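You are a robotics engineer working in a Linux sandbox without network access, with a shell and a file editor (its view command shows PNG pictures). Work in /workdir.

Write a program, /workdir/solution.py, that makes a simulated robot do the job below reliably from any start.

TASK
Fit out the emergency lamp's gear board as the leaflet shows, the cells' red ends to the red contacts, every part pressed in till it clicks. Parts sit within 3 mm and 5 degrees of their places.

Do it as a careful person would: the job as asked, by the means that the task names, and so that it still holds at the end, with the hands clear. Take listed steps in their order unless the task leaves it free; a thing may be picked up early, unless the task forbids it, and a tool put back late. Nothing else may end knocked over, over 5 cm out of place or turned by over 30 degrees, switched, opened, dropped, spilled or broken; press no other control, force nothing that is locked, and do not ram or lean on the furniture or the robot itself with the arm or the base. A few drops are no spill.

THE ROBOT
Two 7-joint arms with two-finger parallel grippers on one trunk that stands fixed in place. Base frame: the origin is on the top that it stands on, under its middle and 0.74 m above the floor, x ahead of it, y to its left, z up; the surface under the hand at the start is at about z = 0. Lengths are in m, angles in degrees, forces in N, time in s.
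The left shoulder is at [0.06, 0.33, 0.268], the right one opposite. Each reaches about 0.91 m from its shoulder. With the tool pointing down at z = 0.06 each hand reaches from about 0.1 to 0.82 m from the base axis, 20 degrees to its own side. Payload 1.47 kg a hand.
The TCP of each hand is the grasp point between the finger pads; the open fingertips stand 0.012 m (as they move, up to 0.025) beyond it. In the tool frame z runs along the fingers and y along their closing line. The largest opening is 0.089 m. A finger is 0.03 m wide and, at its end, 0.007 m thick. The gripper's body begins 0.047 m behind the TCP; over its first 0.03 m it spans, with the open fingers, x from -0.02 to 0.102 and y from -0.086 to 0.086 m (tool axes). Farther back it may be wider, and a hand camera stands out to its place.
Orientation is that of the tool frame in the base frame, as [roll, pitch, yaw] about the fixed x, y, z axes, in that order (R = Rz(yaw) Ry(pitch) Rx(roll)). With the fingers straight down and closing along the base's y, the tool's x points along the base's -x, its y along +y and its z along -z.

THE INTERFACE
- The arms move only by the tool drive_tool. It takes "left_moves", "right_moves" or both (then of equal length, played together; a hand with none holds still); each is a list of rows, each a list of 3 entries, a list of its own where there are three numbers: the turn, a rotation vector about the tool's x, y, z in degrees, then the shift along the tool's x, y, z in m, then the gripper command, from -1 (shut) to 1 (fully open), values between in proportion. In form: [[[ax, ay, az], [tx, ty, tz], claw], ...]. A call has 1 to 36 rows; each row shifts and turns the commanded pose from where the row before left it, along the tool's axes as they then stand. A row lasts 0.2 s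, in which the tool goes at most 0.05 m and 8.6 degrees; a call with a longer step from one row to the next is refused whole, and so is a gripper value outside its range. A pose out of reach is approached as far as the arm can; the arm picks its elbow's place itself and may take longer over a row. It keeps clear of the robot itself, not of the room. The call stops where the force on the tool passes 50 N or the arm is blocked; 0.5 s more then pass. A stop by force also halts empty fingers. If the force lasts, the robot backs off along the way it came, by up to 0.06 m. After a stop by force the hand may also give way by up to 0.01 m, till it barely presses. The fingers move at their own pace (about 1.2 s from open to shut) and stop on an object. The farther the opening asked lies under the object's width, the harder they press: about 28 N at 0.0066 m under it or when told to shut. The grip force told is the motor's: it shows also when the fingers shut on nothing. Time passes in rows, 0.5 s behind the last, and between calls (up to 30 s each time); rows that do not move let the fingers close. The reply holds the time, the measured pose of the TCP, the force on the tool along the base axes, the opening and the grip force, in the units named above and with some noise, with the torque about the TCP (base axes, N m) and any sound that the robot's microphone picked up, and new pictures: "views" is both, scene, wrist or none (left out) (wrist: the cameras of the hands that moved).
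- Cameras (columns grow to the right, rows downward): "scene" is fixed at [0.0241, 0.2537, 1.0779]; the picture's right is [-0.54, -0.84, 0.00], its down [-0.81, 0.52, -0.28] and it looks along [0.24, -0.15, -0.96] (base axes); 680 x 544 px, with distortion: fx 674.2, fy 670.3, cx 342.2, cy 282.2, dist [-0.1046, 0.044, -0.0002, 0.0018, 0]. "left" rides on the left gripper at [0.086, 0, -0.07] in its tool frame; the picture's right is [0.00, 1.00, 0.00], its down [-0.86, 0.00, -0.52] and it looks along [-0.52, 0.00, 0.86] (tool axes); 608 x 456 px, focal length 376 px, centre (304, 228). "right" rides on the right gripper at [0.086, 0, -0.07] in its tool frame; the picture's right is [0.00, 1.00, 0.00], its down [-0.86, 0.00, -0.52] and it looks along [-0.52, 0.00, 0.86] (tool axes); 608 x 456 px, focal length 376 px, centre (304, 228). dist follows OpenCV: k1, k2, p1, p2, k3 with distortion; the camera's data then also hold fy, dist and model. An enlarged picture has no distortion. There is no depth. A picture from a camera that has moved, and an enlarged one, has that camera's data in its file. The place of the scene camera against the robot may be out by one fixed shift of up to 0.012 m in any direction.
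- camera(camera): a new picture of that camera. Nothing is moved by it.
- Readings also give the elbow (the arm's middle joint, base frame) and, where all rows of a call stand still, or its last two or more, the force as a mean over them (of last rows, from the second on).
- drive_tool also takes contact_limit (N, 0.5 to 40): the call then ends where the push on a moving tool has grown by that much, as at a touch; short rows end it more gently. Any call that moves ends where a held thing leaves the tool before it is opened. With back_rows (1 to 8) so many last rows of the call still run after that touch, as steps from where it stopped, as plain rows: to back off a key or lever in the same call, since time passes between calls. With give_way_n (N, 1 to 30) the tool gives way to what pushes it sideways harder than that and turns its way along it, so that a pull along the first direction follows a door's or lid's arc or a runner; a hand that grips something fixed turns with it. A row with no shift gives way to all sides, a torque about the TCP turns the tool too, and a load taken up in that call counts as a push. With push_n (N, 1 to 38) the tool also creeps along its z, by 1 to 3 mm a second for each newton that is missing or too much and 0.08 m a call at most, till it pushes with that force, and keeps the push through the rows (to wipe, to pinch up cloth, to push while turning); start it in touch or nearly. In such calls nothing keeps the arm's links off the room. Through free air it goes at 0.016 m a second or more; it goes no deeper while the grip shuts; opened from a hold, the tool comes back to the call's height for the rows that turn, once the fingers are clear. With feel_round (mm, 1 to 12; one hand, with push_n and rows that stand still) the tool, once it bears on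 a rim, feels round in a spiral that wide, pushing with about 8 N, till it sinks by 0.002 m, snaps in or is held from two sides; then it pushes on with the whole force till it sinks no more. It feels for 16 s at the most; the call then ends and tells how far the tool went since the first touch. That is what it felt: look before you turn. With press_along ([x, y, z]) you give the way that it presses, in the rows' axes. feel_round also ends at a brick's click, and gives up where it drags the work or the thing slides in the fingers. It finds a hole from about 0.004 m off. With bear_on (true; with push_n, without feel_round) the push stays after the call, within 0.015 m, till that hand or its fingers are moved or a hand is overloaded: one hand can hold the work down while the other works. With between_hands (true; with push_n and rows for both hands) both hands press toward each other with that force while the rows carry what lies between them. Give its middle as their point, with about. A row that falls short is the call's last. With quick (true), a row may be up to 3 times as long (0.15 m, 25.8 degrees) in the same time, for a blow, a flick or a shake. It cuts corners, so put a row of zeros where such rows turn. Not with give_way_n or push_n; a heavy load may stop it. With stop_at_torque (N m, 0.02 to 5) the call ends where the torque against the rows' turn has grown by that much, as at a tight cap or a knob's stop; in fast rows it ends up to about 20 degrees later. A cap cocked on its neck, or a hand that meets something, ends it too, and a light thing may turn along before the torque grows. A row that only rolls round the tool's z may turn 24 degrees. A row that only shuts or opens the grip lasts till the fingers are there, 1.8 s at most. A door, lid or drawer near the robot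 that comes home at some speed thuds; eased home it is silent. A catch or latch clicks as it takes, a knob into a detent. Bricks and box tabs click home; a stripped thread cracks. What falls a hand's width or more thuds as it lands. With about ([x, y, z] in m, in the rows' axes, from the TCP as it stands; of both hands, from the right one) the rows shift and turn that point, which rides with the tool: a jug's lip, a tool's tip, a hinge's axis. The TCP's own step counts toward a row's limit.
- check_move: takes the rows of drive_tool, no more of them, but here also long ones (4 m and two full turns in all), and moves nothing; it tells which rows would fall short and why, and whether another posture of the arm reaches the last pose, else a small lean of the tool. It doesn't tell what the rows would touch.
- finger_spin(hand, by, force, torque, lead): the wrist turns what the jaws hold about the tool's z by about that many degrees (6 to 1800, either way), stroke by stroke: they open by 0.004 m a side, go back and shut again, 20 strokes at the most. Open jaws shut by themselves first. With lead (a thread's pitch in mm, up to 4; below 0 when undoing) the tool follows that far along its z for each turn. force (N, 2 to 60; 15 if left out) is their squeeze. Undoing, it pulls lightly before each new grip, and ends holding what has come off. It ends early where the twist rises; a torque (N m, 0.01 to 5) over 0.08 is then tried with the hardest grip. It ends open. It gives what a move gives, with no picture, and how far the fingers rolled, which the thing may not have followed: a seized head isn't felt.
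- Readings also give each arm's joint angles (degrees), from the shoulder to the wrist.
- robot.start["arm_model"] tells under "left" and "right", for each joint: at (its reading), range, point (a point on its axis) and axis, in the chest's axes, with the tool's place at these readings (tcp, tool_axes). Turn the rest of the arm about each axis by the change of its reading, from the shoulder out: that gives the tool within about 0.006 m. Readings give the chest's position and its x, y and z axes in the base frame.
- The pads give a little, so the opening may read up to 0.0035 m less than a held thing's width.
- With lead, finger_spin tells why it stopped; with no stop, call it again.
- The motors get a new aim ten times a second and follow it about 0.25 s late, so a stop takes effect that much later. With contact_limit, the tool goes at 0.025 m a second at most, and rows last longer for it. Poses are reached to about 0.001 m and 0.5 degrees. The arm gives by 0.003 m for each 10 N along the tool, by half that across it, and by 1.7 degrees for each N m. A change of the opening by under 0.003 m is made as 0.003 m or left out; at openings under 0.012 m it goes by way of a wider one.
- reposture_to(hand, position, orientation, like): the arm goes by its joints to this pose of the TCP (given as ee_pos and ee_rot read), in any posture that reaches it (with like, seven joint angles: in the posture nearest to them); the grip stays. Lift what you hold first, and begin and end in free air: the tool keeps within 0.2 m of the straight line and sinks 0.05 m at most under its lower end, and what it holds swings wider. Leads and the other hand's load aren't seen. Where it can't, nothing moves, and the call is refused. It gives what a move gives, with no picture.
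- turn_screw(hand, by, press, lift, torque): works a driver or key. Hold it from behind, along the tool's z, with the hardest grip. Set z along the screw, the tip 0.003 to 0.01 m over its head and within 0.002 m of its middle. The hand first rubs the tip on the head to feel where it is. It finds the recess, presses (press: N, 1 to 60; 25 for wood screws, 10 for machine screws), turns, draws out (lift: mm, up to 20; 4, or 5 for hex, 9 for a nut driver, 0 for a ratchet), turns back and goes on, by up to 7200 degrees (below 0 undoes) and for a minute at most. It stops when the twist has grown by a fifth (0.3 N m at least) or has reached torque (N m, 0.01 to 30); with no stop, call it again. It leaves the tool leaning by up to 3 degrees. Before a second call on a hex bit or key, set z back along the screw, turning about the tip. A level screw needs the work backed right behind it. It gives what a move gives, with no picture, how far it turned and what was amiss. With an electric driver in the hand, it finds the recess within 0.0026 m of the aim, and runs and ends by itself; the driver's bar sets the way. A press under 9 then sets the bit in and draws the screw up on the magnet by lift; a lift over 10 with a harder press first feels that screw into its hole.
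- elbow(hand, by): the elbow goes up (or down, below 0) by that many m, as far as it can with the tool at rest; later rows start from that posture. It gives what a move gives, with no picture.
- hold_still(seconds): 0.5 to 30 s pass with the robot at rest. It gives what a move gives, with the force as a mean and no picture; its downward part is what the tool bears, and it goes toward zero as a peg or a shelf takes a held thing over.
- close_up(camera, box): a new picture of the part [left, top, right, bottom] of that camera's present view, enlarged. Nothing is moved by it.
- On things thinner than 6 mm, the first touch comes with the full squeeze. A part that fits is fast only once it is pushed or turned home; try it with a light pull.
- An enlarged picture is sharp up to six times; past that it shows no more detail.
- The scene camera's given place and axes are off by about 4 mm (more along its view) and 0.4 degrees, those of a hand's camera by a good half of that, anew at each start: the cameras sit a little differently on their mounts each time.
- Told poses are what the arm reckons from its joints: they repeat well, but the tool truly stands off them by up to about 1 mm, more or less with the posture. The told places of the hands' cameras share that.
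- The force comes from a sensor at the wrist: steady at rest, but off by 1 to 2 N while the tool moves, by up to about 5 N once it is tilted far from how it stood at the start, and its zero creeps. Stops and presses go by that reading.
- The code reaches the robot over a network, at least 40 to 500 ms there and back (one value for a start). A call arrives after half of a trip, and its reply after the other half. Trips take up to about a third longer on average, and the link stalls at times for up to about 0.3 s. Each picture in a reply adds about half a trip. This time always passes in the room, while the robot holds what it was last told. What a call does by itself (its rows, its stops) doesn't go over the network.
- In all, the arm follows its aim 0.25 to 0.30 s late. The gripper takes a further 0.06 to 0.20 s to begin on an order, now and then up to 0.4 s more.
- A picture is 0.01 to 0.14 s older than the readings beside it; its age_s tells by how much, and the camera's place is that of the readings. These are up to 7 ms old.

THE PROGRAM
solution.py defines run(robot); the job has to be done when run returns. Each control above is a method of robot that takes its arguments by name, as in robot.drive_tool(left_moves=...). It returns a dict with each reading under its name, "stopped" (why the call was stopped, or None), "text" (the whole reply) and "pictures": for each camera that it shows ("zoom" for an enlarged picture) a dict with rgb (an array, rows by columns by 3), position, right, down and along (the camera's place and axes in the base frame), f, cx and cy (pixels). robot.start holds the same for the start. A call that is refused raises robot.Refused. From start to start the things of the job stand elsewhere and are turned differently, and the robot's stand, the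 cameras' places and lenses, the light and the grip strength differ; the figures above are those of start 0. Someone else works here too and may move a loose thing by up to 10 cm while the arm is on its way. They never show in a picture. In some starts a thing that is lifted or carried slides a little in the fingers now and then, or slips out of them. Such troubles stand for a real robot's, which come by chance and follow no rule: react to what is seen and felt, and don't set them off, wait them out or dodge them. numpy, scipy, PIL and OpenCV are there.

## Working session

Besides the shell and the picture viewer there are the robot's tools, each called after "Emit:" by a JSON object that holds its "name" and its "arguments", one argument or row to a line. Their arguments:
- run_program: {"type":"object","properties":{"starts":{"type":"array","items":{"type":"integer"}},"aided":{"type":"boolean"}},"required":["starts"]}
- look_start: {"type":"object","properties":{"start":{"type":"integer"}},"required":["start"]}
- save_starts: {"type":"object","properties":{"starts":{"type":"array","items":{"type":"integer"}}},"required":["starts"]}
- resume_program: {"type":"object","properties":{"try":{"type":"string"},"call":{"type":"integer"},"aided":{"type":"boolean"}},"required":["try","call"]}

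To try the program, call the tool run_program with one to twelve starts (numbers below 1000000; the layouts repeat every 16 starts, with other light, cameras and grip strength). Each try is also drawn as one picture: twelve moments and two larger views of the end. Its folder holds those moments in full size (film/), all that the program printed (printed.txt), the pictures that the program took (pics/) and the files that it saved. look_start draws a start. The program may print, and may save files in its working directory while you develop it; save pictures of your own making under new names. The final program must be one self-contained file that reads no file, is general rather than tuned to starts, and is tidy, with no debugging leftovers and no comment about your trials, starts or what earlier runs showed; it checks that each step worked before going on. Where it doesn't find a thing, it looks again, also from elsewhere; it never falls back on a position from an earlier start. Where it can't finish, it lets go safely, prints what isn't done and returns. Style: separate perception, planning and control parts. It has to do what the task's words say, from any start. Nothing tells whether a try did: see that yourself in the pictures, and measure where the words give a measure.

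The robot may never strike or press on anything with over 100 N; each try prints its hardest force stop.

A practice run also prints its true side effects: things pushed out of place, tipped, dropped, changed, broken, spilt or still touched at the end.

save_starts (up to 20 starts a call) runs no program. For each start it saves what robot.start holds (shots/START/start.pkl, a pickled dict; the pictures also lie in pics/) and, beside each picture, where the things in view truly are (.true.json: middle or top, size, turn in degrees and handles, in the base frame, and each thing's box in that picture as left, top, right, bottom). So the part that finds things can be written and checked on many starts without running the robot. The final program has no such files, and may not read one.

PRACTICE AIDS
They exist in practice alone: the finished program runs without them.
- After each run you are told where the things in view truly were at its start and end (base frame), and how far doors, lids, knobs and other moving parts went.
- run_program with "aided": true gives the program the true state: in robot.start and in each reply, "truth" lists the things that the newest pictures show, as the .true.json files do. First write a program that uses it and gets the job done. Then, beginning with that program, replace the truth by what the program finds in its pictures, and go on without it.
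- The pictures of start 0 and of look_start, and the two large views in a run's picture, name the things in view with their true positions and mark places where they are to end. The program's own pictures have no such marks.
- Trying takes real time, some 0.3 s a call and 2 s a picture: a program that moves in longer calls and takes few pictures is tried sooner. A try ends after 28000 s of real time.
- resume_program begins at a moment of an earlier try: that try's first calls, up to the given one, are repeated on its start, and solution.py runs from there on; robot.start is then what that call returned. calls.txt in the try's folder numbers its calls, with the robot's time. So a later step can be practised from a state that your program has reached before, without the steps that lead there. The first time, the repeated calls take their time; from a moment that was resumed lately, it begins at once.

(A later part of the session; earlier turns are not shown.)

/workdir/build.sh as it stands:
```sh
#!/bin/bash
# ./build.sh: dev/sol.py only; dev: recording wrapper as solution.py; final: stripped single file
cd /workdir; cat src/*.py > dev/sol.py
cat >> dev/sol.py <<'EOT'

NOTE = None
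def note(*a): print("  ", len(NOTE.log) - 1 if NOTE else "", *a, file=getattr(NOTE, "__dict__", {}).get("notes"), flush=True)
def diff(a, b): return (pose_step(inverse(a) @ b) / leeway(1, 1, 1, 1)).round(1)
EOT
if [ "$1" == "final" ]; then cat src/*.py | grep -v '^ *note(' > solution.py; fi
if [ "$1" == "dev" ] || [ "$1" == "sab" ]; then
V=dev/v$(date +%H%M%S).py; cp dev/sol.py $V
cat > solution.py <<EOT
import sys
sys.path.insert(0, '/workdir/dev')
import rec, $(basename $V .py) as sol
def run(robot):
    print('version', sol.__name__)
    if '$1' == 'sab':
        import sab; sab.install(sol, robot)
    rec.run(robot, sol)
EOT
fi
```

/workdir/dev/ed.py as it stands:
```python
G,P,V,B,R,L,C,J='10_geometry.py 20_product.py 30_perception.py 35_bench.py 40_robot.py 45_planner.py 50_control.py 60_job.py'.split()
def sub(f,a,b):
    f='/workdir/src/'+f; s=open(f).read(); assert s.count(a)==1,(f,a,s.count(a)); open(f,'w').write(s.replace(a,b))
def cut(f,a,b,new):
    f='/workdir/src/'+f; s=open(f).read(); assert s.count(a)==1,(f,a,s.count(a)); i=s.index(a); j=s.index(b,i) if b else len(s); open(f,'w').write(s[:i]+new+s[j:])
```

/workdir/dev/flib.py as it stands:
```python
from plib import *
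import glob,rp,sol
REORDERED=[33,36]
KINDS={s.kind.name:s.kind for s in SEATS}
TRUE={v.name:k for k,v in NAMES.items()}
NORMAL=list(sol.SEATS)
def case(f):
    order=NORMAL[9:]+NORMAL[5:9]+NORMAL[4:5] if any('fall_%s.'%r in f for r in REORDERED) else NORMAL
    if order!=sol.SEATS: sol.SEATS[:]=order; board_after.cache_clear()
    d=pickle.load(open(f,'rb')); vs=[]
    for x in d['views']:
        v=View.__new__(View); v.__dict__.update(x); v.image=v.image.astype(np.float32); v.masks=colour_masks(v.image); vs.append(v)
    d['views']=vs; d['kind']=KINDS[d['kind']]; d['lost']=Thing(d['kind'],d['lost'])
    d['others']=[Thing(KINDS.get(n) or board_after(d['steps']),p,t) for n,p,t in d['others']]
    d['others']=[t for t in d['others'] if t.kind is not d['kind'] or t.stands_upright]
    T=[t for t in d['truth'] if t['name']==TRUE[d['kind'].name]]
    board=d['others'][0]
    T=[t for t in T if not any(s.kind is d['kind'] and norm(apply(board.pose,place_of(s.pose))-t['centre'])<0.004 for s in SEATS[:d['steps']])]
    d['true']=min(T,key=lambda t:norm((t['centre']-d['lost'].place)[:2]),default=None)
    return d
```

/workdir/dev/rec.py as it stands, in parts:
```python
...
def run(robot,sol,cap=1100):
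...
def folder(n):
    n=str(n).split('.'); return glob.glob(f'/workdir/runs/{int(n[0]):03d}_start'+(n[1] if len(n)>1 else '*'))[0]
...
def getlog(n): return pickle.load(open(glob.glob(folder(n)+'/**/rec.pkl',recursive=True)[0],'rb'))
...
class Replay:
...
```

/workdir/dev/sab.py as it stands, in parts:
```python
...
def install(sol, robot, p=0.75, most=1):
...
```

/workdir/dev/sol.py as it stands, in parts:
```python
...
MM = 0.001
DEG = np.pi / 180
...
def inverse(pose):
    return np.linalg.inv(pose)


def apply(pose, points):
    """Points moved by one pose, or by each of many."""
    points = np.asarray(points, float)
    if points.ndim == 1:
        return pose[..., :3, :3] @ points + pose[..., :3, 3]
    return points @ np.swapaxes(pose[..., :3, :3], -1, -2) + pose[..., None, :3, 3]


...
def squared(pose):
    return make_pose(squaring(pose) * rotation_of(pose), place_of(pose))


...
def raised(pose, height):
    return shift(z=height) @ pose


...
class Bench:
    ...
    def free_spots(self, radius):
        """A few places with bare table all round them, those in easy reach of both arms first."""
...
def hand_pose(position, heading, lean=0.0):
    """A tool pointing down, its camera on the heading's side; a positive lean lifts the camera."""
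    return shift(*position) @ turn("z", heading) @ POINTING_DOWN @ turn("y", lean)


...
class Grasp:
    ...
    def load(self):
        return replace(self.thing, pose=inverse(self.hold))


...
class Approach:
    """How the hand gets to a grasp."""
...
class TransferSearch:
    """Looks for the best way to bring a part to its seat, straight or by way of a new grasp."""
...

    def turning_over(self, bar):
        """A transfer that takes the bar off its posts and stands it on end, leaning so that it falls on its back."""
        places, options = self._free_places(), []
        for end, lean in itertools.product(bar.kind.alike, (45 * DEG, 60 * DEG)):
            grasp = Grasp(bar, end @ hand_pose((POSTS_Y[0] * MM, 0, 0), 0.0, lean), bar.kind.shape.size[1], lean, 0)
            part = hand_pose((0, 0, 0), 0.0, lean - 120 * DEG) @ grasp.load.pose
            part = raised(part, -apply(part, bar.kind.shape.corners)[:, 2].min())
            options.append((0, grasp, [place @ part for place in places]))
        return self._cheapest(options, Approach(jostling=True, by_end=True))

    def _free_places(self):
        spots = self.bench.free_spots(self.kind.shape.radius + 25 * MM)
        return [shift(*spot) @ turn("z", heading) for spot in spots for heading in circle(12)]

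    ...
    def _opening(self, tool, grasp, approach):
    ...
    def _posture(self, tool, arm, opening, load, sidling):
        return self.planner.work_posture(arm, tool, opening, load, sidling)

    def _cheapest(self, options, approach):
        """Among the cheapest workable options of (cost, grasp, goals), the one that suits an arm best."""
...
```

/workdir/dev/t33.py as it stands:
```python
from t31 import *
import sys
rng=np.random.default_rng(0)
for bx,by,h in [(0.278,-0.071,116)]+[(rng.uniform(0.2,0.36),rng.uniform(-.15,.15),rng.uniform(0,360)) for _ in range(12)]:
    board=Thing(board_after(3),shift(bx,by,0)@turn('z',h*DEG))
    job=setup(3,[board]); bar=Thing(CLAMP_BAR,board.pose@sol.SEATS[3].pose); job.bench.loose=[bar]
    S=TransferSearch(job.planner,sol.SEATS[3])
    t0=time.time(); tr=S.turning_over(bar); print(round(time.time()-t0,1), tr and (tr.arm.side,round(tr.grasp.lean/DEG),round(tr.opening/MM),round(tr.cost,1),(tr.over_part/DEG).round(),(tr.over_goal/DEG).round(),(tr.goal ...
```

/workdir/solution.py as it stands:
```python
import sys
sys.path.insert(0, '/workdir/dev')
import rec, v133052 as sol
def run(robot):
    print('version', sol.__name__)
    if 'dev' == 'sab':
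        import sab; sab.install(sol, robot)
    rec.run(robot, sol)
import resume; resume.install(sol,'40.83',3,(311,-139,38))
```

```bash
cd /workdir && cat src/30_perception.py
```

```text
# =============================================================================
# Perception: pictures, fitting shapes to them, and finding things
# =============================================================================

CAMERA_MOUNT = shift(0.086, 0.0, -0.07) @ turn("y", -31.1 * DEG) @ turn("z", 90 * DEG)
TABLE_TINT = np.array([0.495, 1.0, 0.77])
LEAST_TRUST = 0.4


def filled_patches(mask, least):
    """The convex outlines of the mask's patches that have at least so many pixels."""
    filled = np.zeros(mask.shape, np.uint8)
    for contour in cv2.findContours(mask.astype(np.uint8), cv2.RETR_EXTERNAL, cv2.CHAIN_APPROX_SIMPLE)[0]:
        if cv2.contourArea(contour) > least:
            cv2.fillConvexPoly(filled, cv2.convexHull(contour), 1)
    return filled > 0


def large_patches(mask, least):
    _, labels, stats, _ = cv2.connectedComponentsWithStats(mask.astype(np.uint8), connectivity=4)
    return mask & (stats[:, cv2.CC_STAT_AREA] > least)[labels]


class WhiteBalance:
    """Takes a camera's colour cast out, going by the table's green."""

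    def __init__(self):
        self.tints, self.gains = np.empty((0, 3)), np.ones(3, np.float32)

    def take_in(self, rgb):
        pixels = cv2.blur(rgb, (5, 5))[::8, ::8].reshape(-1, 3) + 0.5
        tints = pixels / pixels[:, 1:2]
        table = (pixels[:, 1] > 30) & (np.abs(tints - TABLE_TINT) < [0.22, 1, 0.17]).all(1)
        self.tints = np.r_[self.tints, tints[table]][:50000]
        if len(self.tints) > 200:
            self.gains = (TABLE_TINT / np.median(self.tints, 0)).astype(np.float32) ** 0.8


def colour_masks(image):
    """For each named colour, the pixels that may show it. The tray throws blue light on what stands in it."""
    hue, saturation, value = np.moveaxis(cv2.cvtColor(image / 255, cv2.COLOR_RGB2HSV), -1, 0)

    def tinted(low, high, least):
        return ((hue - low) % 360 < high - low) & (saturation > least) & (value > 0.06)

    green, blue = tinted(100, 195, 0.22), tinted(195, 242, 0.35)
    tray, neutral = filled_patches(blue, 4000), saturation < 0.27
    table_level, tray_level = (np.median(value[mask] if mask.any() else value) for mask in (green & ~tray, blue))
    level = np.where(tray, 0.5 * tray_level, table_level)
    mint = tinted(100, 133.5, 0.25) & (value > 0.9 * level) | tinted(100, 140, 0.35) & (value > 2 * level)
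    return {
        "purple": tinted(243, 305, 0.22), "red": tinted(-50, 15, 0.38), "orange": tinted(15, 35, 0.28),
        "yellow": tinted(35, 64, 0.3), "green": green, "blue": blue,
        "mint": ndimage.binary_opening(mint, np.ones((3, 3))) | (green & tray),
        "white": neutral & (value > 1.15 * level), "grey": neutral & (value > 0.3 * level),
        "black": neutral | (value < np.where(tray, 1.1, 0.65) * level),
    }


class View:
    """A hand camera's picture, the pose of the tool as it was taken, and which pixels are free to sight."""

    def __init__(self, picture, tcp, mount, gains):
        axes = np.transpose([picture[axis] for axis in ("right", "down", "along")])
        self.tool = make_pose(Rotation.from_matrix(axes @ CAMERA_MOUNT[:3, :3].T), tcp)
        self.remount(mount)
        self.focal, self.centre = picture["f"], np.array([picture["cx"], picture["cy"]]) - 0.5
        self.image = cv2.GaussianBlur(picture["rgb"].astype(np.float32), (0, 0), 0.7) * gains
        self.masks = colour_masks(self.image)
        self.free = np.ones(self.image.shape[:2], bool)

    def remount(self, mount):
        self.pose = self.tool @ mount
        self.eye = place_of(self.pose)

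    def depth(self, points):
        return (points - self.eye) @ self.pose[:3, 2]

    def project(self, points):
        local = (points - self.eye) @ self.pose[:3, :3]
        return self.centre + self.focal * local[..., :2] / np.maximum(local[..., 2:], 0.005)

    def on_level(self, pixels, height):
        """Where the rays of these pixels meet a level plane."""
        rays = (pixels - self.centre) / self.focal @ self.pose[:3, :2].T + self.pose[:3, 2]
        return self.eye + rays * ((height - self.eye[2]) / np.minimum(rays[..., 2], -0.01))[..., None]

    def read(self, mask, pixels):
        """The mask's value at the pixels; outside the picture it is zero."""
        limit = np.array(mask.shape[::-1]) - 1
        inside = ((pixels > 1) & (pixels < limit - 1)).all(-1)
        index = np.rint(np.clip(pixels, 0, limit)).astype(int)
        return mask[index[..., 1], index[..., 0]] * inside

    def shows(self, points):
        return self.read(self.free, self.project(points))

    def share_shown(self, thing):
        """The share of the thing that lies in the free part of the picture."""
        return self.shows(apply(thing.pose, thing.kind.shape.spots[:, 0])).mean()

    def gap_shown(self, first, second):
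        """How far apart two poses of a thing look, in metres across the line of sight."""
        pixels = norm(self.project(first.corners) - self.project(second.corners)).mean()
        return pixels * self.depth(first.place) / self.focal

    def outline(self, solids, pose, margin=2):
        """The pixels that the solids cover."""
        mask = np.zeros(self.free.shape, np.uint8)
        for solid in solids:
            corners = apply(pose, solid.corners)
            if self.depth(corners).min() > 0.005:
                cv2.fillConvexPoly(mask, cv2.convexHull(np.rint(self.project(corners)).astype(np.int32)), 1)
        return cv2.dilate(mask, np.ones((2 * margin + 1,) * 2, np.uint8)) > 0

    def block_where(self, hidden):
        """Blocks the pixels whose point just over the table is hidden, as the given function tells."""
        height, width = self.free.shape
        grid = np.stack(np.meshgrid(np.arange(1.5, width, 4), np.arange(1.5, height, 4)), -1)
        mask = hidden(self.eye, self.on_level(grid, 0.015).reshape(-1, 3)).reshape(grid.shape[:2])
        self.free &= cv2.resize(mask.astype(np.uint8), (width, height), interpolation=cv2.INTER_NEAREST) == 0


@dataclass(eq=False)
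class Thing:
    """Something of a known kind at a pose; trust tells how well pictures bore it out, from 0 to 1."""
    kind: Kind
    pose: np.ndarray
    trust: float = 0.0

    @property
    def place(self):
        return place_of(self.pose)

    @property
    def corners(self):
        return apply(self.pose, self.kind.shape.corners)

    @property
    def stands_upright(self):
        return tilt_of(levelled(self)) < 10 * DEG and not self.is_perched

    @property
    def is_perched(self):
        """Whether it lies on the board or on other things, not flat on the table or in the tray."""
        return self.corners[:, 2].min() > 8 * MM or np.abs(levelled(self)[2, :3]).max() < np.cos(10 * DEG)

    def distance(self, points):
        return self.kind.shape.distance(apply(inverse(self.pose), points))

    def overlaps(self, other):
        return min(self.distance(other.place), other.distance(self.place)) < 3 * MM


def levelled(thing):
    """A round part that lies on its side, rolled so that one of its axes is level."""
    axis = thing.kind.round_about
    if axis is None or abs(thing.pose[2, axis]) > 0.7:
        return thing.pose
    return thing.pose @ turn("xyz"[axis], np.arctan2(-thing.pose[2, (axis + 1) % 3], thing.pose[2, (axis + 2) % 3]))


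def upright_over(goal, thing):
    """The goal, turned so that the thing gets there with the least turning."""
    kind = thing.kind
    if kind.round_about is None:
        return min(goal @ kind.alike, key=lambda pose: gap_between(pose, thing.pose)[1])
    least, _ = Rotation.align_vectors(goal[:3, kind.round_about], thing.pose[:3, kind.round_about])
    return make_pose(least * rotation_of(thing.pose), place_of(goal))


def on_silhouette(edges, eye):
    """Which edge samples lie between a face turned to the eye and one turned away."""
    sight = eye[..., None, :] - edges[:, 0]
    return ((sight * edges[:, 2]).sum(-1) > 0) != ((sight * edges[:, 3]).sum(-1) > 0)


def visible_edges(view, shape, pose, others):
    """Indices of the shape's edge samples that should show as a change of colour."""
    eye = apply(inverse(pose), view.eye)
    points = apply(pose, shape.edges[:, 0])
    broad = shape.edge_breadths > 2.5 * view.depth(points) / view.focal
    normals = shape.edge_print_normals
    edge_on = np.abs((unit(eye - shape.edges[:, 0]) * normals).sum(-1)) < 0.2 * norm(normals)
    index = np.flatnonzero(on_silhouette(shape.edges, eye) & view.shows(points) & broad & ~edge_on)
    beside = shape.edges[index, 0] + 0.25 * MM * shape.edge_outward[index]
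    entries = np.array([solid.entry(eye, beside) for solid in shape.solids])
    entries[shape.edge_owner[index], np.arange(len(index))] = np.inf
    behind = np.array([solid.colour for solid in shape.solids])[entries.argmin(0)]
    lead = (1 - entries.min(0)) * norm(beside - eye)
    index = index[np.isinf(lead) | ((lead < 1.5 * MM) & (behind != shape.edge_colours[index]))]
    for other in others:
        into = inverse(other.pose)
        eye, ends = apply(into, view.eye), apply(into, points[index])
        in_line = norm(np.cross(eye, unit(ends - eye))) < other.kind.shape.radius + 1 * MM
        if in_line.any():
            entries = np.array([solid.entry(eye, ends, inset=-0.7 * MM) for solid in other.kind.shape.bodies])
            index = index[entries.min(0) > 1]
    return index


def find_edges(view, shape, pose, index, reach):
    """Searches across each edge sample, so many metres either way, for where its piece's colour ends.

    Gives the points, the outward directions in the picture, the pixels found and which of them are sound.
    """
    edges = shape.edges[index]
    points = apply(pose, edges[:, 0])
    pixels = view.project(points)
    along = unit(view.project(apply(pose, edges[:, 0] + 1e-4 * edges[:, 1])) - pixels)
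    outward = view.project(apply(pose, edges[:, 0] + 1e-4 * shape.edge_outward[index])) - pixels
    across = along[:, ::-1] * [-1, 1]
    across *= np.sign((across * outward).sum(-1))[:, None]

    span = max(reach * view.focal / np.median(view.depth(points)), 2.0)
    offsets = np.arange(-np.ceil(span) - 1.5, np.ceil(span) + 1.6, 0.5)
    line = pixels[:, None] + offsets[:, None] * across[:, None]
    profile = sum(cv2.remap(view.image, (line + side * along[:, None]).astype(np.float32), None, cv2.INTER_LINEAR,
                            borderMode=cv2.BORDER_REPLICATE) for side in (-1, 0, 1)) / 3

    shade, darkening = shape.edge_shades[index, None], shape.edge_darkenings[index, None]
    brightness = (profile * shade).sum(-1)
    level = 130 * norm(profile - brightness[..., None] * shade) / (norm(profile) + 35) - darkening * brightness

    rise = ndimage.maximum_filter1d(level[:, 3:] - level[:, :-3], 5)[:, 1:-1]
    offsets = (offsets[3:] + offsets[:-3])[1:-1] / 2
    change = norm(profile[:, 3:] - profile[:, :-3])
    peaks = (change[:, 1:-1] >= change[:, 2:]) & (change[:, 1:-1] >= change[:, :-2])
    blends_in = shape.edge_colours[index, None] == TRAY_COLOUR
    rise = peaks * (rise + change[:, 1:-1] * np.where(blends_in, 0.7, 0.1 * (rise > 0)))
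    rows, best = np.arange(len(index)), np.argmax(rise * np.exp(-0.5 * (offsets / (0.8 * span)) ** 2), 1)
    before, peak, after = (change[rows, best + k] for k in range(3))
    fine = np.clip(0.25 * (before - after) / np.minimum(before - 2 * peak + after, -1e-6), -0.5, 0.5)
    found = pixels + (offsets[best] + fine)[:, None] * across
    return points, across, found, (rise[rows, best] > 4) & view.read(view.free, found)


def edge_misfit(view, shape, pose, index, reach):
    """For each edge sample: how far off the picture's edge lies, the doubt in that, and its rate of change.

    The rate is with the pose, and with the swelling that glare and blur give to prints and to bodies.
    """
    points, across, found, sound = find_edges(view, shape, pose, index, reach)
    pixel = view.depth(points) / view.focal
    misfit = np.where(sound, ((found - view.project(points)) * across).sum(-1) * pixel, np.inf)
    sideways = across @ view.pose[:3, :2].T
    normal = sideways - (((points - view.eye) * sideways).sum(-1) / view.depth(points))[:, None] * view.pose[:3, 2]
    faces = shape.edges[index, 2:]
    sight = unit(apply(inverse(pose), view.eye) - shape.edges[index, 0])
    sliver = ((faces * sight[:, None]).sum(-1) * (norm(faces) > 2.5 * MM)).max(1).clip(min=0)
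    doubt = np.hypot(0.4 * pixel, 0.12 * MM) + 0.6 * sliver * (sliver < 1 * MM + 2 * pixel)
    printed = shape.edge_print_normals[index].any(1)
    return misfit, doubt, np.c_[normal, np.cross(points - place_of(pose), normal), printed, ~printed]


def agreement(view, thing, others=()):
    """The share of the thing's edges that the picture bears out; its long sides can't make up for its ends."""
    shape = thing.kind.shape
    index = visible_edges(view, shape, thing.pose, others)
    if len(index) < 10:
        return 0.0
    misfit, doubt, _ = edge_misfit(view, shape, thing.pose, index, 1 * MM)
    borne_out = np.abs(misfit) < 3 * doubt
    counted = np.where(~borne_out & (shape.edge_colours[index] == TRAY_COLOUR), 0.5, 1.0)
    crosswise = np.abs(shape.edges[index, 1, 0]) < 0.7
    at_ends = (borne_out[crosswise].sum() + 2) / (counted[crosswise].sum() + 2)
    return min(borne_out.sum() / max(counted.sum(), 20), 0.15 + 1.4 * at_ends)


def fit(views, thing, leeway, reach, others=(), axes=np.eye(3)):
    """The thing with its pose fitted to the edges in the views.

    Leeway is the doubt in the given pose, along and about the axes; reach is how far edges are sought at first.
    """
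    shape, pose, frame = thing.kind.shape, thing.pose.copy(), block_diag(axes, axes, np.eye(2))
    leeway = np.r_[leeway, 0.1 * MM, 0.06 * MM]
    for stage, span in enumerate(np.geomspace(reach, 0.7 * MM, 7)):
        if stage % 3 == 0:
            seen = [(view, visible_edges(view, shape, pose, others)) for view in views]
        rows = [edge_misfit(view, shape, pose, index, span) for view, index in seen if len(index)]
        if not rows:
            break
        misfit, doubt, rate = (np.concatenate(column) for column in zip(*rows))
        misfit, doubt, rate = (column[np.isfinite(misfit)] for column in (misfit, doubt, rate @ frame))
        drift = np.r_[place_of(pose) - thing.place,
                      Rotation.from_matrix(pose[:3, :3] @ thing.pose[:3, :3].T).as_rotvec(), 0, 0] @ frame
        step = np.zeros(8)
        for _ in range(4):
            scale = np.maximum(doubt, 0.25 * span)
            weight = 1 / (scale ** 2 + (misfit - rate @ step) ** 2) / 8
            hold = 1 / (np.square(leeway) + (drift + step) ** 2 / 6)
            step = np.linalg.solve(rate.T * weight @ rate + np.diag(hold), rate.T * weight @ misfit - hold * drift)
        step = frame @ step
        pose = make_pose(Rotation.from_rotvec(step[3:6]) * rotation_of(pose), place_of(pose) + step[:3])
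    fitted = Thing(thing.kind, pose)
    fitted.trust = agreement(views[-1], fitted, others)
    return fitted


def leeway(sideways, upward, tilt, spin):
    return np.array([sideways * MM, sideways * MM, upward * MM, tilt * DEG, tilt * DEG, spin * DEG])


def resting_leeway(kind):
    """The doubt in a rough pose; a cell may lie aslant on the rack's pegs."""
    return leeway(5, 0.3, 0.3, 10) if kind.is_board else leeway(5, 3, 6 if kind is CELL else 2, 10)


def calibrated(sightings):
    """The camera's true place on the tool and the board's true pose, from (view, board) pairs from several sides.

    Gives None if the sightings can't be reconciled.
    """
    board = sightings[-1][1]
    level = shift(*board.place[:2]) @ turn("z", heading_of(board.pose))
    in_camera = [inverse(view.pose) @ fit([view], seen, leeway(4, 4, 1, 1), 3 * MM).pose for view, seen in sightings]

    def errors(values):
        mount = CAMERA_MOUNT @ step_pose(values[:6])
        into_board = inverse(level @ step_pose(values[6:]))
        misses = [pose_step(into_board @ view.tool @ mount @ seen) / leeway(0.4, 0.5, 0.15, 0.1)
                  for (view, _), seen in zip(sightings, in_camera)]
        return np.concatenate(misses + [values / np.r_[leeway(2.5, 2.5, 0.3, 0.3), leeway(20, 0.2, 0.1, 10)]])

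    solution = least_squares(errors, np.zeros(12), x_scale=MM, loss="soft_l1")
    note("calibration", np.abs(solution.fun).max().round(1), solution.fun.round(1)[-12:])
    if np.abs(solution.fun).max() > 8:
        return None
    return CAMERA_MOUNT @ step_pose(solution.x[:6]), replace(board, pose=level @ step_pose(solution.x[6:]))


def board_in(view, board, others):
    """The board fitted from its last pose or, if the view hardly bears that out, from a pose near it; else None."""
    for radius, angle in zip([0] + [7 * MM] * 6, circle(6)[[0, 0, 3, 1, 4, 2, 5]]):
        start = replace(board, pose=shift(radius * np.cos(angle), radius * np.sin(angle)) @ board.pose)
        seen = fit([view], start, leeway(2, 0.3, 0.2, 1), 4 * MM, others)
        if seen.trust > 0.65:
            return fit([view], seen, leeway(2, 0.3, 0.2, 1), 2 * MM, others) if radius else seen
        note("board off", round(seen.trust, 2))
    return None


def slid_along(thing):
    """Poses that have the thing farther along its length, where its sides would fit as well."""
    steps = np.arange(4 * MM, thing.kind.shape.size[0] / 4 + 2 * MM, 4 * MM)
    return list(thing.pose @ shift(np.r_[-steps, steps]))


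def refit(view, thing, doubt, others=(), other_poses=(), axes=np.eye(3)):
    """The thing fitted from its pose or, if the view hardly bears that out, from the best of some others."""
    seen = fit([view], thing, doubt, 2.5 * MM, others, axes)
    note("refit", round(seen.trust, 2), diff(thing.pose, seen.pose))
    if seen.trust < 0.85:
        rivals = [fit([view], replace(thing, pose=pose), 2.5 * doubt, 2.5 * MM, others, axes)
                  for pose in [*other_poses, *slid_along(thing)]]
        rival = max(rivals, key=lambda rival: rival.trust)
        note("rival", round(rival.trust, 2), diff(thing.pose, rival.pose), round(view.gap_shown(seen, rival) / MM, 1))
        if rival.trust > max(seen.trust + (0.12 if view.gap_shown(seen, rival) > 1.3 * MM else 0.3), 0.5):
            return rival
    return seen


def part_in(view, thing, others):
    """A part whose pose is nearly known, as a close view shows it."""
    return refit(view, thing, leeway(1, 0.7, 1.5, 2), others)


def load_in(view, load):
    """The held part, in the tool frame, as the view shows it; it may have slid or swung between the pads."""
    pads = view.tool @ shift(z=20 * MM)
    slid = [pads @ shift(along * MM, 0, down * MM) @ turn("y", pitch * DEG) @ shift(z=-20 * MM) @ load.pose
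            for along, down, pitch in itertools.product((-4, 0, 4), (0, 4, 8), (-12, 0, 12))]
    doubt = np.array([0.6 * MM, 0.4 * MM, 0.6 * MM, 0.5 * DEG, 2 * DEG, 0.5 * DEG])
    seen = refit(view, replace(load, pose=view.tool @ load.pose), doubt, other_poses=slid, axes=view.tool[:3, :3])
    return replace(seen, pose=inverse(view.tool) @ seen.pose) if seen.trust > 0.5 else load


def between_pads(seen, planned):
    """A part's pose in the tool frame once the pads have centred and squared it."""
    pitch = Rotation.from_matrix(seen[:3, :3] @ planned[:3, :3].T).as_rotvec()[1]
    pose = turn("y", pitch) @ planned
    pose[:3, 3] = seen[0, 3], 0.0, seen[2, 3]
    return pose


def facing_areas(view, spots, poses):
    """For each pose and spot, the cosine under which the view sees it; zero if turned away."""
    sight = unit(apply(inverse(poses), view.eye)[:, None] - spots[:, 0])
    return np.maximum((sight * spots[:, 1]).sum(-1), 0)


def colour_match(view, kind, poses, masks):
    """For each pose: how far the picture has the kind's colours inside its outline, and others round it."""
    shape = kind.shape
    every = max(len(shape.spots) // 800, 1)
    spots, colours = shape.spots[::every], shape.spot_colours[::every]
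    pixels = view.project(apply(poses, spots[:, 0]))
    facing = facing_areas(view, spots, poses)
    areas = facing * view.read(view.free, pixels)
    score, total = 0.0, 1e-9
    for colour in set(colours) & set(masks):
        own = colours == colour
        area = areas[:, own].sum(1) + 1e-9
        score += (areas[:, own] * view.read(masks[colour], pixels[:, own])).sum(1) / np.sqrt(area)
        total += np.sqrt(area)
    score *= np.minimum(areas.sum(1) / facing.sum(1) / 0.6, 1) / total
    body = shape.solids[0].colour
    if body in (TRAY_COLOUR, "black") or kind.is_board:
        return score
    index = np.flatnonzero(shape.edge_owner == 0)[::3]
    edges = shape.edges[index]
    ring = view.project(apply(poses, edges[:, 0] + 3 * MM * shape.edge_outward[index]))
    counted = on_silhouette(edges, apply(inverse(poses), view.eye)) & view.read(view.free, ring)
    return score * (1 - (counted & view.read(masks[body], ring)).sum(1) / np.maximum(counted.sum(1), 1))


def guess_poses(view, kind, rest, colour, centre, area):
    """Poses at all headings that put the kind's patch of this colour on a blob of about its size."""
    shape = kind.shape
    count, floor = 72 if kind.is_board else 24, kind.floor
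    poses = turn("z", circle(count)) @ rest
    poses[:, :3, 3] = view.on_level(centre, floor + shape.size[2] / 2)
    poses[:, 2, 3] = floor - apply(rest, shape.corners)[:, 2].min() * (not kind.is_board)
    black_tops = (shape.spot_colours == "black") & (shape.spots[:, 1] @ rest[2, :3] > 0.9)
    spots = shape.spots[(shape.spot_colours == colour) | (black_tops & (colour == "grey"))]
    facing = facing_areas(view, spots, poses) + 1e-9
    middle = (apply(poses, spots[:, 0]) * facing[..., None]).sum(1) / facing.sum(1)[:, None]
    poses[:, :3, 3] += view.on_level(np.tile(centre, (count, 1)), middle[:, 2]) - middle
    ratio = area * (view.depth(middle) / view.focal) ** 2 / (facing.sum(1) * shape.spot_area)
    return poses[(ratio > 0.35) & (ratio < 3.5)]


def best_guess(view, kind, poses, masks):
    """The pose that matches the colours best, improved by a short random search."""
    random = np.random.default_rng(0)
    scales = [[4 * MM], [4 * MM], [min(3 * MM / kind.shape.radius, 0.15)]]
    scores = colour_match(view, kind, poses, masks)
    for spread in (1.0, 0.6, 0.3):
        if scores.max() < 0.3:
            break
        best = poses[scores.argmax()]
        x, y, spin = random.normal(size=(3, 40)) * spread * scales
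        poses = shift(best[0, 3] + x, best[1, 3] + y) @ turn("z", spin) @ shift(-best[0, 3], -best[1, 3]) @ best
        poses[0] = best
        scores = colour_match(view, kind, poses, masks)
    return poses[scores.argmax()], scores.max()


def blobs(mask):
    """Middle and area of each patch in a mask."""
    closed = cv2.morphologyEx(mask.astype(np.uint8), cv2.MORPH_CLOSE, np.ones((3, 3), np.uint8))
    _, _, stats, centres = cv2.connectedComponentsWithStats(closed)
    return [(centre, area) for centre, area in zip(centres[1:], stats[1:, cv2.CC_STAT_AREA]) if area >= 20]


def judged(view, thing, masks, others):
    """A thing fitted from a rough pose, with its trust lowered by as much as its colours fail to show."""
    kind = thing.kind
    seen = fit([view], thing, resting_leeway(kind), 3 * MM, others)
    if kind in (CELL, CLAMP_BAR) and 0.15 < seen.trust < 0.8:
        rivals = [fit([view], Thing(kind, pose), resting_leeway(kind), 3 * MM, others) for pose in slid_along(seen)]
        seen = max([seen] + rivals, key=lambda rival: rival.trust)
    return replace(seen, trust=seen.trust * colour_match(view, kind, seen.pose[None], masks)[0])


def explain_blob(view, kind, rest, colour, centre, area, masks, others):
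    """The ways in which a thing of this kind, resting in this way, accounts for a blob."""
    poses = guess_poses(view, kind, rest, colour, centre, area)
    pose, match = best_guess(view, kind, poses, masks) if len(poses) else (None, 0)
    if match < 0.5:
        return []
    nearly_square = kind.round_about is None and kind.shape.size[0] < 1.3 * kind.shape.size[1]
    poses = [pose, pose @ turn("z", np.pi / 2)] if nearly_square else [pose]
    return [judged(view, Thing(kind, pose), masks, others) for pose in poses]


def detect(view, kinds, others=(), expected=(), wanted=lambda place: True, tipped=()):
    """The things of these kinds in a view, apart from the others that are known to be there.

    Expected things are tried where they were last seen. The tipped kinds are also sought on their sides.
    """
    unexplained, found = view.free.copy(), []
    for other in others:
        unexplained &= ~view.outline(other.kind.shape.solids[2 * other.kind.is_board:], other.pose)
    candidates = [judged(view, thing, view.masks, others) for thing in expected]
    while kinds:
        masks = {colour: mask & unexplained for colour, mask in view.masks.items()}
        seeds = {colour: blobs(masks[colour]) for kind in kinds for colour in kind.seeds}
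        for kind in kinds:
            for rest, colour in itertools.product(kind.rests if kind in tipped else kind.rests[:1], kind.seeds):
                for centre, area in seeds[colour]:
                    if wanted(view.on_level(centre, 0.015)):
                        candidates += explain_blob(view, kind, rest, colour, centre, area, masks, others)
        known = len(found)
        for thing in sorted(candidates, key=lambda thing: -thing.trust):
            if thing.trust > LEAST_TRUST and not any(thing.overlaps(other) for other in found):
                found.append(thing)
                unexplained &= ~view.outline(thing.kind.shape.solids, thing.pose)
        # Cells that touch make one blob, so what is left of it is tried again.
        kinds, candidates = {thing.kind for thing in found[known:]} & {CELL}, []
    return found
```

```bash
cd /workdir/dev && cat > _e.py <<'EOF'
from ed import *
cut(L, '    def turning_over(self, bar):', '    def _free_places(self):', '''    def turning_over(self, bar):
        """A transfer that takes the bar off its posts and stands it on end, leaning so that it falls on its back."""
        length, width, _ = bar.kind.shape.size
        ends, places, options = inverse(bar.pose) @ squared(bar.pose) @ bar.kind.alike, self._free_places(), []
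        for end, lean in itertools.product(ends, (45 * DEG, 60 * DEG)):
            grasp = Grasp(bar, end @ hand_pose((-length / 2, 0, 6 * MM), 0.0, lean), width, lean, 0)
            part = hand_pose((0, 0, 0), 0.0, lean - 120 * DEG) @ grasp.load.pose
            part = raised(part, -apply(part, bar.kind.shape.corners)[:, 2].min())
            options.append((0, grasp, [place @ part for place in places]))
        return self._cheapest(options, Approach(jostling=True, by_end=True))

''')
EOF
python _e.py && cd .. && ./build.sh && cd dev && python t33.py
```

```text
0.6 ('left', 45, 30, np.float64(1.3), array([  -3.,   52.,   55.,   97.,    2.,   65., -110.]), array([ 36.,  24.,   3., 113.,   9., 117.,   7.]), array([0.193, 0.169, 0.058]))
0.9 ('right', 60, 30, np.float64(2.3), array([  70.,  -53.,  -91.,  173.,    3.,   36., -113.]), array([ 61.,  52.,   7.,  58.,   3., 130.,   9.]), array([0.206, 0.043, 0.058]))
0.3 ('right', 45, 30, np.float64(2.3), array([  66.,   68.,   18.,   37.,   -2.,  119., -159.]), array([ 69.,  54., -30.,  70.,  -4., 132., -28.]), array([ 0.331, -0.107,  0.058]))
1.2 ('right', 45, 30, np.float64(1.5), array([ 84.,  66., -33.,  49.,  -1., 104., 134.]), array([ 67.,  59., -34.,  63.,  -4., 134., -33.]), array([ 0.356, -0.107,  0.058]))
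1.3 ('left', 60, 30, np.float64(1.9), array([111.,  55., -55.,  98.,   8.,  99., 137.]), array([ 61.,  62.,   1.,  39.,   1., 139.,   2.]), array([ 0.256, -0.043,  0.058]))
0.8 ('right', 45, 30, np.float64(2.3), array([ -4., -42.,  83., 164., -11.,  19.,  96.]), array([-31.,  71.,  80., 123.,   4.,  60.,  77.]), array([0.218, 0.094, 0.058]))
1.0 ('right', 45, 30, np.float64(1.7), array([-36.,  44.,  78., 147.,   3.,   5., -76.]), array([-52.,  63.,  79., 129.,   6.,  74.,  68.]), array([ 0.243, -0.031,  0.058]))
0.5 ('left', 45, 30, np.float64(2.8), array([ 99.,  48., -34.,  80.,  14., 104., 162.]), array([ 82.,  40., -41., 101.,  -4., 118., -29.]), array([0.281, 0.182, 0.058]))
1.0 ('right', 60, 30, np.float64(1.5), array([ -26.,   61.,   69.,  119.,    2.,   52., -107.]), array([ 28.,  30.,   3.,  95.,   0., 116.,   2.]), array([ 0.318, -0.169,  0.058]))
1.3 ('left', 45, 30, np.float64(2.1), array([ 98.,  48., -32.,  80.,   6., 100., 153.]), array([ 60.,  26.,  -2., 111.,  -2., 119.,  -2.]), array([0.181, 0.157, 0.058]))
0.3 ('right', 45, 30, np.float64(2.4), array([114.,  53., -53.,  93.,  -4.,  63., 108.]), array([ 63.,  29.,  -4., 105.,  -0., 121.,  -2.]), array([ 0.181, -0.132,  0.058]))
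1.3 ('right', 60, 30, np.float64(1.7), array([ -63.,   47.,   72.,  138.,    5.,   64., -124.]), array([-80.,  53.,  85., 130.,   4.,  67.,  72.]), array([ 0.381, -0.143,  0.058]))
0.1 None
```

```bash
cd /workdir && ./build.sh dev && sed -i 's/rec.run(robot, sol)/rec.run(robot, sol, 220)/' solution.py && echo "import resume; resume.install(sol,'40.83',3,(311,-139,38))" >> solution.py && cd dev && python t31.py 40.87_0064 -v
```

```text
40.87_0064 cell           [264.2  -9.1  19.6] yaw 74.9 tilt 18.2 trust 1.00 board [-74.   6.  19.] 6s NONE
1 of 1
```

Emit:
{"name": "resume_program", "arguments": {
  "try": "040_start83",
  "call": 418,
  "aided": true
}}

```text
start 83: the program ran to its end; ended at 1058 s after 220 calls; force stops 1, the hardest at 50 N; side effects: gear strap is still touched; picture: runs/042_start83/film.png
truly, at the start (base frame, m): gear board middle [0.278, -0.071, 0.022], turned 116.0 degrees; charger module middle [0.326, -0.474, 0.019], turned -115.0 degrees; plug-in relay middle [0.374, -0.37, 0.019], turned -114.0 degrees; plug-in relay middle [0.252, -0.468, 0.019], turned -116.0 degrees; mains fuse middle [0.31, -0.347, 0.016], turned -112.0 degrees; battery fuse middle [0.218, -0.384, 0.016], turned -118.0 degrees; narrow terminal block middle [0.189, -0.441, 0.015], turned -111.0 degrees; medium terminal block middle [0.279, -0.408, 0.015], turned -119.0 degrees; wide terminal block middle [0.246, -0.318, 0.015], turned -110.0 degrees; battery cell middle [0.132, 0.229, 0.009], turned -143.0 degrees; battery cell middle [0.423, 0.13, 0.009], turned 178.0 degrees; test button cap middle [0.07, 0.068, 0.007], turned 157.0 degrees; leaflet middle [0.587, -0.078, 0.133], turned -87.0 degrees; cell rack middle [0.302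, 0.172, 0.005], turned -92.0 degrees; reflector cup middle [0.337, -0.89, 0.021], turned -90.0 degrees; reflector cup middle [0.409, -0.888, 0.021], turned -90.0 degrees
truly, at the end (base frame, m): gear board middle [0.278, -0.071, 0.022], turned 116.0 degrees; charger module middle [0.326, -0.474, 0.019], turned -115.0 degrees; plug-in relay middle [0.374, -0.37, 0.019], turned -114.0 degrees; plug-in relay middle [0.252, -0.468, 0.019], turned -116.0 degrees; mains fuse middle [0.31, -0.347, 0.016], turned -112.0 degrees; battery fuse middle [0.218, -0.384, 0.016], turned -118.0 degrees; narrow terminal block middle [0.189, -0.441, 0.015], turned -111.0 degrees; medium terminal block middle [0.279, -0.408, 0.015], turned -119.0 degrees; wide terminal block middle [0.246, -0.318, 0.015], turned -110.0 degrees; battery cell middle [0.339, -0.125, 0.024], turned 116.0 degrees; battery cell middle [0.311, -0.139, 0.024], turned 116.0 degrees; battery cell middle [0.283, -0.152, 0.025], turned 115.0 degrees; cell clamp bar middle [0.31, -0.139, 0.038], turned 116.0 degrees; test button cap middle [0.07, 0.068, 0.007], turned 157.0 degrees; leaflet middle [0.587, -0.078, 0.133], turned -87.0 degrees; component tray middle [0.281, -0.404, 0.006], turned -115.0 degrees
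version v140245
calls 221 real 521 cpu 25 home 0
clamp bar: it has not clicked. | clamp bar: it has not clicked. | clamp bar: it doesn't click in. | clamp bar: the left arm was stopped on its way. | clamp bar: it has not clicked. | clamp bar: it has not clicked. | clamp bar: it doesn't click in. | CAPPED
```

```bash
cd /workdir && cut -c1-220 runs/042_start83/notes.txt | sed -n 20,100p
```

```text
Setback with the clamp bar: it has not clicked.
   75 at 
   79 top 0.0
   88 press 0.0 [-1.2  2.7 36.3] 0
   91 check 0.95 [-0.2 -0.5  0.1 -0.2  0.2 -0.1] 0.0 False
Setback with the clamp bar: it doesn't click in.
   91 at 
   99 fallen 1.17 0.99 1.07
   99 found clamp bar [ 311. -139.   39.] (array([ 310.7, -138.5,   38.3]), 1, np.float64(0.99))
   99 plan left [ 311. -139.   38.] [ 61.  21.   1. 114.  -1.  45. -92.] 0.7
   101 pick left [ 310.7 -138.5   38.3] 26 1 0.99 lean 0 cost 0.7 True
   105 refit 0.99 [-0.2 -0.1  0.3  0.5  0.1  0. ]
   110 refit 0.97 [-0.1 -0.2  0.1  0.1  0.1  0. ]
   113 refit 0.98 [-0.1  0.   0.1  0.1  0.  -0. ]
   113 board 0.96 [-0.3  0.1  0.2 -0.   0.   0. ]
   115 touch [-0.  -0.2 -0.2  0.  -0.1  0.2] [ 0.   0.2 -0.4]
   122 top 0.1
   132 press 0.2 [-0.2  2.4 39. ] 0
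   133 stopped stopped in row 2 (left hand): the force on the tool passed its limit at 50 N (the readings are from after the stop); the commanded pose is now the mea 0.0
Setback with the clamp bar: the left arm was stopped on its way.
   134 at 
   139 top -0.0
   148 press 0.6 [-1.8  2.4 35.3] 0
   151 check 1.0 [ 0.2  0.3  0.2 -0.  -0.3 -0.2] -0.1 False
Setback with the clamp bar: it has not clicked.
   151 at 
   155 top 0.2
   165 press 0.2 [-1.1  1.4 38.8] 0
   168 check 1.0 [ 0.2  0.4  0.2 -0.  -0.3 -0.1] 0.1 False
Setback with the clamp bar: it has not clicked.
   168 at 
   172 top -0.2
   182 press 0.3 [-0.7  1.4 39. ] 0
   185 check 1.0 [ 0.2  0.4  0.2 -0.  -0.2 -0.1] -0.2 False
Setback with the clamp bar: it doesn't click in.
   185 at 
   194 fallen 1.17 0.99 1.08
   194 found clamp bar [ 311. -139.   38.] (array([ 311.1, -139.2,   38.4]), 3, np.float64(0.99))
   194 plan left [ 311. -139.   38.] [ 60.  19.   2. 116.  -1.  42.  88.] 0.8
   196 pick left [ 311.1 -139.2   38.4] 26 3 0.99 lean 0 cost 0.8 True
   200 refit 0.93 [ 0.4  0.3  0.1  0.9 -0.1  0. ]
   205 refit 0.99 [-0.1  0.   0.1  0.1 -0.   0.1]
   208 refit 0.99 [ 0.   0.   0.1  0.1 -0.1 -0. ]
   208 board 0.86 [ 0.2 -0.1 -0.3 -0.  -0.   0. ]
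   210 touch [-0.5  0.5 -0.8 -0.2  0.  -0.1] [-0.3  0.3  1. ]
   217 top 0.2
CAPPED
```

View /workdir/runs/042_start83/film.png

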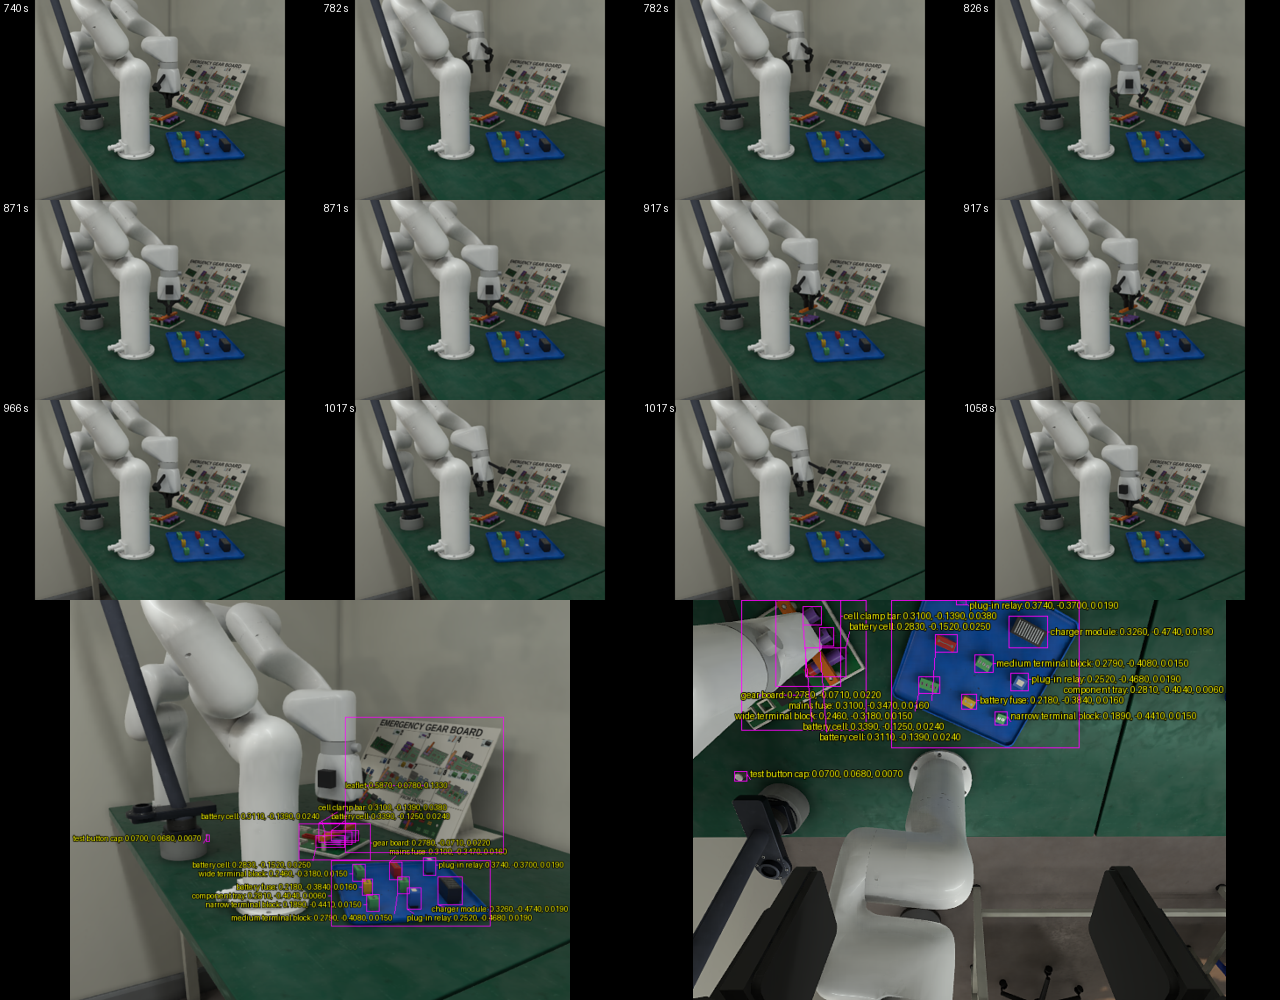

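```bash
cd /workdir/dev && ls ../runs/042_start83/pics | head -8; ls ../runs/042_start83/pics | wc -l; cat rp.py | head -30; python - <<'EOF'
import rec
L=rec.getlog('42.83'); print(L[0][2]['pictures'].keys(), sum(len(e[2]['pictures']) for e in L[1:] if isinstance(e[2],dict)))
EOF
```

```text
471_left.json
471_left.png
477_left.json
477_left.png
480_left.json
480_left.png
484_left.json
484_left.png
80
"""replay helpers: rp.views(run, calls) re-runs the recorded version and keeps each fit's (call, view, before, after, others)"""
import sys,io,importlib,rec,pickle,cv2,numpy as np
sys.path.insert(0,'/workdir/dev')
def replay(n,stop=10**9,hook=None,quiet=True,module=None):
    sol=importlib.import_module(module or open(rec.folder(n)+'/printed.txt').readline().split()[1])
    R=rec.Replay(n,stop); sol.NOTE=R; job=sol.Job(R); fits=[]
    old=sol.fit
    def fit(views,thing,lee,reach,others=(),*aa,**k):
        r=old(views,thing,lee,reach,others,*aa,**k); fits.append((len(R.log)-1,views[-1],thing,r,list(others))); del fits[:-400]; return r
    sol.fit=fit
    if hook: hook(sol,job,R)
    if quiet: sys.stdout=io.StringIO()
    try: job.run()
    except rec.End as e: pass
    sys.stdout=sys.__stdout__; sol.fit=old
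    return sol,job,fits
def draw(sol,v,things,sc=1.5,others=()):
    im=v.image[:,:,::-1].clip(0,255).astype(np.uint8).copy(); im[~v.free]=im[~v.free]//2+np.uint8([40,0,40])
    im=cv2.resize(im,None,fx=sc,fy=sc,interpolation=cv2.INTER_CUBIC)
    for t in things:
        idx=sol.visible_edges(v,t.kind.shape,t.pose,[o for o in list(others)+list(things) if o is not t])
        if len(idx):
            m,d,_=sol.edge_misfit(v,t.kind.shape,t.pose,idx,0.001)
            for u,ok in zip((v.project(sol.apply(t.pose,t.kind.shape.edges[idx,0]))+0.5)*sc-0.5,abs(m)<3*d):
                cv2.circle(im,(int(u[0]*16),int(u[1]*16)),20,(0,255,255) if ok else (255,0,255),-1,cv2.LINE_AA,4)
        u=v.project(t.place)*sc
        cv2.putText(im,f'{t.kind.name[:8]} {t.trust:.2f}',(int(u[0])+10,int(u[1])-10),0,0.5,(255,255,255),1)
    return im
def sheet(ims,cols,name='a'):
    ims=list(ims)
dict_keys(['left']) 39
```

```bash
cd /workdir/dev && cat > _t.py <<'EOF'
import rec, glob, pickle, sys, numpy as np, cv2, copy
import v140245 as sol, resume
from v140245 import *
oldpic=rec.picfile
def picfile(n,i,log,k):
    if n!='42.83': return oldpic(n,i,log,k)
    files=sorted(glob.glob(rec.folder(n)+'/pics/*.png'),key=lambda f:int(f.split('/')[-1].split('_')[0]))
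    tot=sum(len(e[2]['pictures']) for e in log[1:] if isinstance(e[2],dict)); files=files[len(files)-tot-0:] if False else files
    off=len(files)-tot
    return files[off-1] if i==0 else files[off+sum(len(e[2]['pictures']) for e in log[1:i] if isinstance(e[2],dict))]
rec.picfile=picfile
sol.note=lambda *a: None
resume.install(sol,'40.83',3,(311,-139,38))
R=rec.Replay('42.83'); sol.print=print
old=TransferSearch.turning_over
def to(s,bar):
    b=s.bench; print('spots',b.free_spots(0.089),b.free_spots(0.075),b.free_spots(0.06), b.walls)
    cv2.imwrite('../pics/a.png',cv2.resize(b.bare.astype(np.uint8)[::-1,::-1]*255,None,fx=3,fy=3,interpolation=0))
    pickle.dump((b.bare,),open('_st.pkl','wb'))
    ap=Approach(jostling=True,by_end=True)
    for end in bar.kind.alike:
        for lean in (45,60):
            g=Grasp(bar,inverse(bar.pose)@squared(bar.pose)@end@hand_pose((-0.064,0,0.006),0.0,lean*DEG),0.016,lean*DEG,0)
            print(lean,s._opening(g.pose,g,ap),[bool(s._posture(g.pose,a,0.03,None,False)) for a in s.planner.arms])
    print(old(s,bar)); raise SystemExit
TransferSearch.turning_over=to
sol.run(R)
EOF
python _t.py 2>&1 | tail -20
```

```text
Setback with the clamp bar: it has not clicked.
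Setback with the clamp bar: it has not clicked.
Setback with the clamp bar: it doesn't click in.
spots [array([ 0.15 , -0.175,  0.   ]), array([0.45 , 0.275, 0.   ]), array([0.375, 0.3  , 0.   ]), array([0.3  , 0.325, 0.   ])] [array([0.4  , 0.025, 0.   ]), array([0.15, 0.1 , 0.  ]), array([ 0.425, -0.225,  0.   ]), array([ 0.15 , -0.175,  0.   ])] [array([0.4  , 0.025, 0.   ]), array([ 0.425, -0.05 ,  0.   ]), array([0.15, 0.1 , 0.  ]), array([0.45, 0.2 , 0.  ])] [0.65  0.525]
45 0.03 [False, False]
60 0.03 [False, False]
45 0.03 [False, False]
60 0.03 [False, False]
None
```

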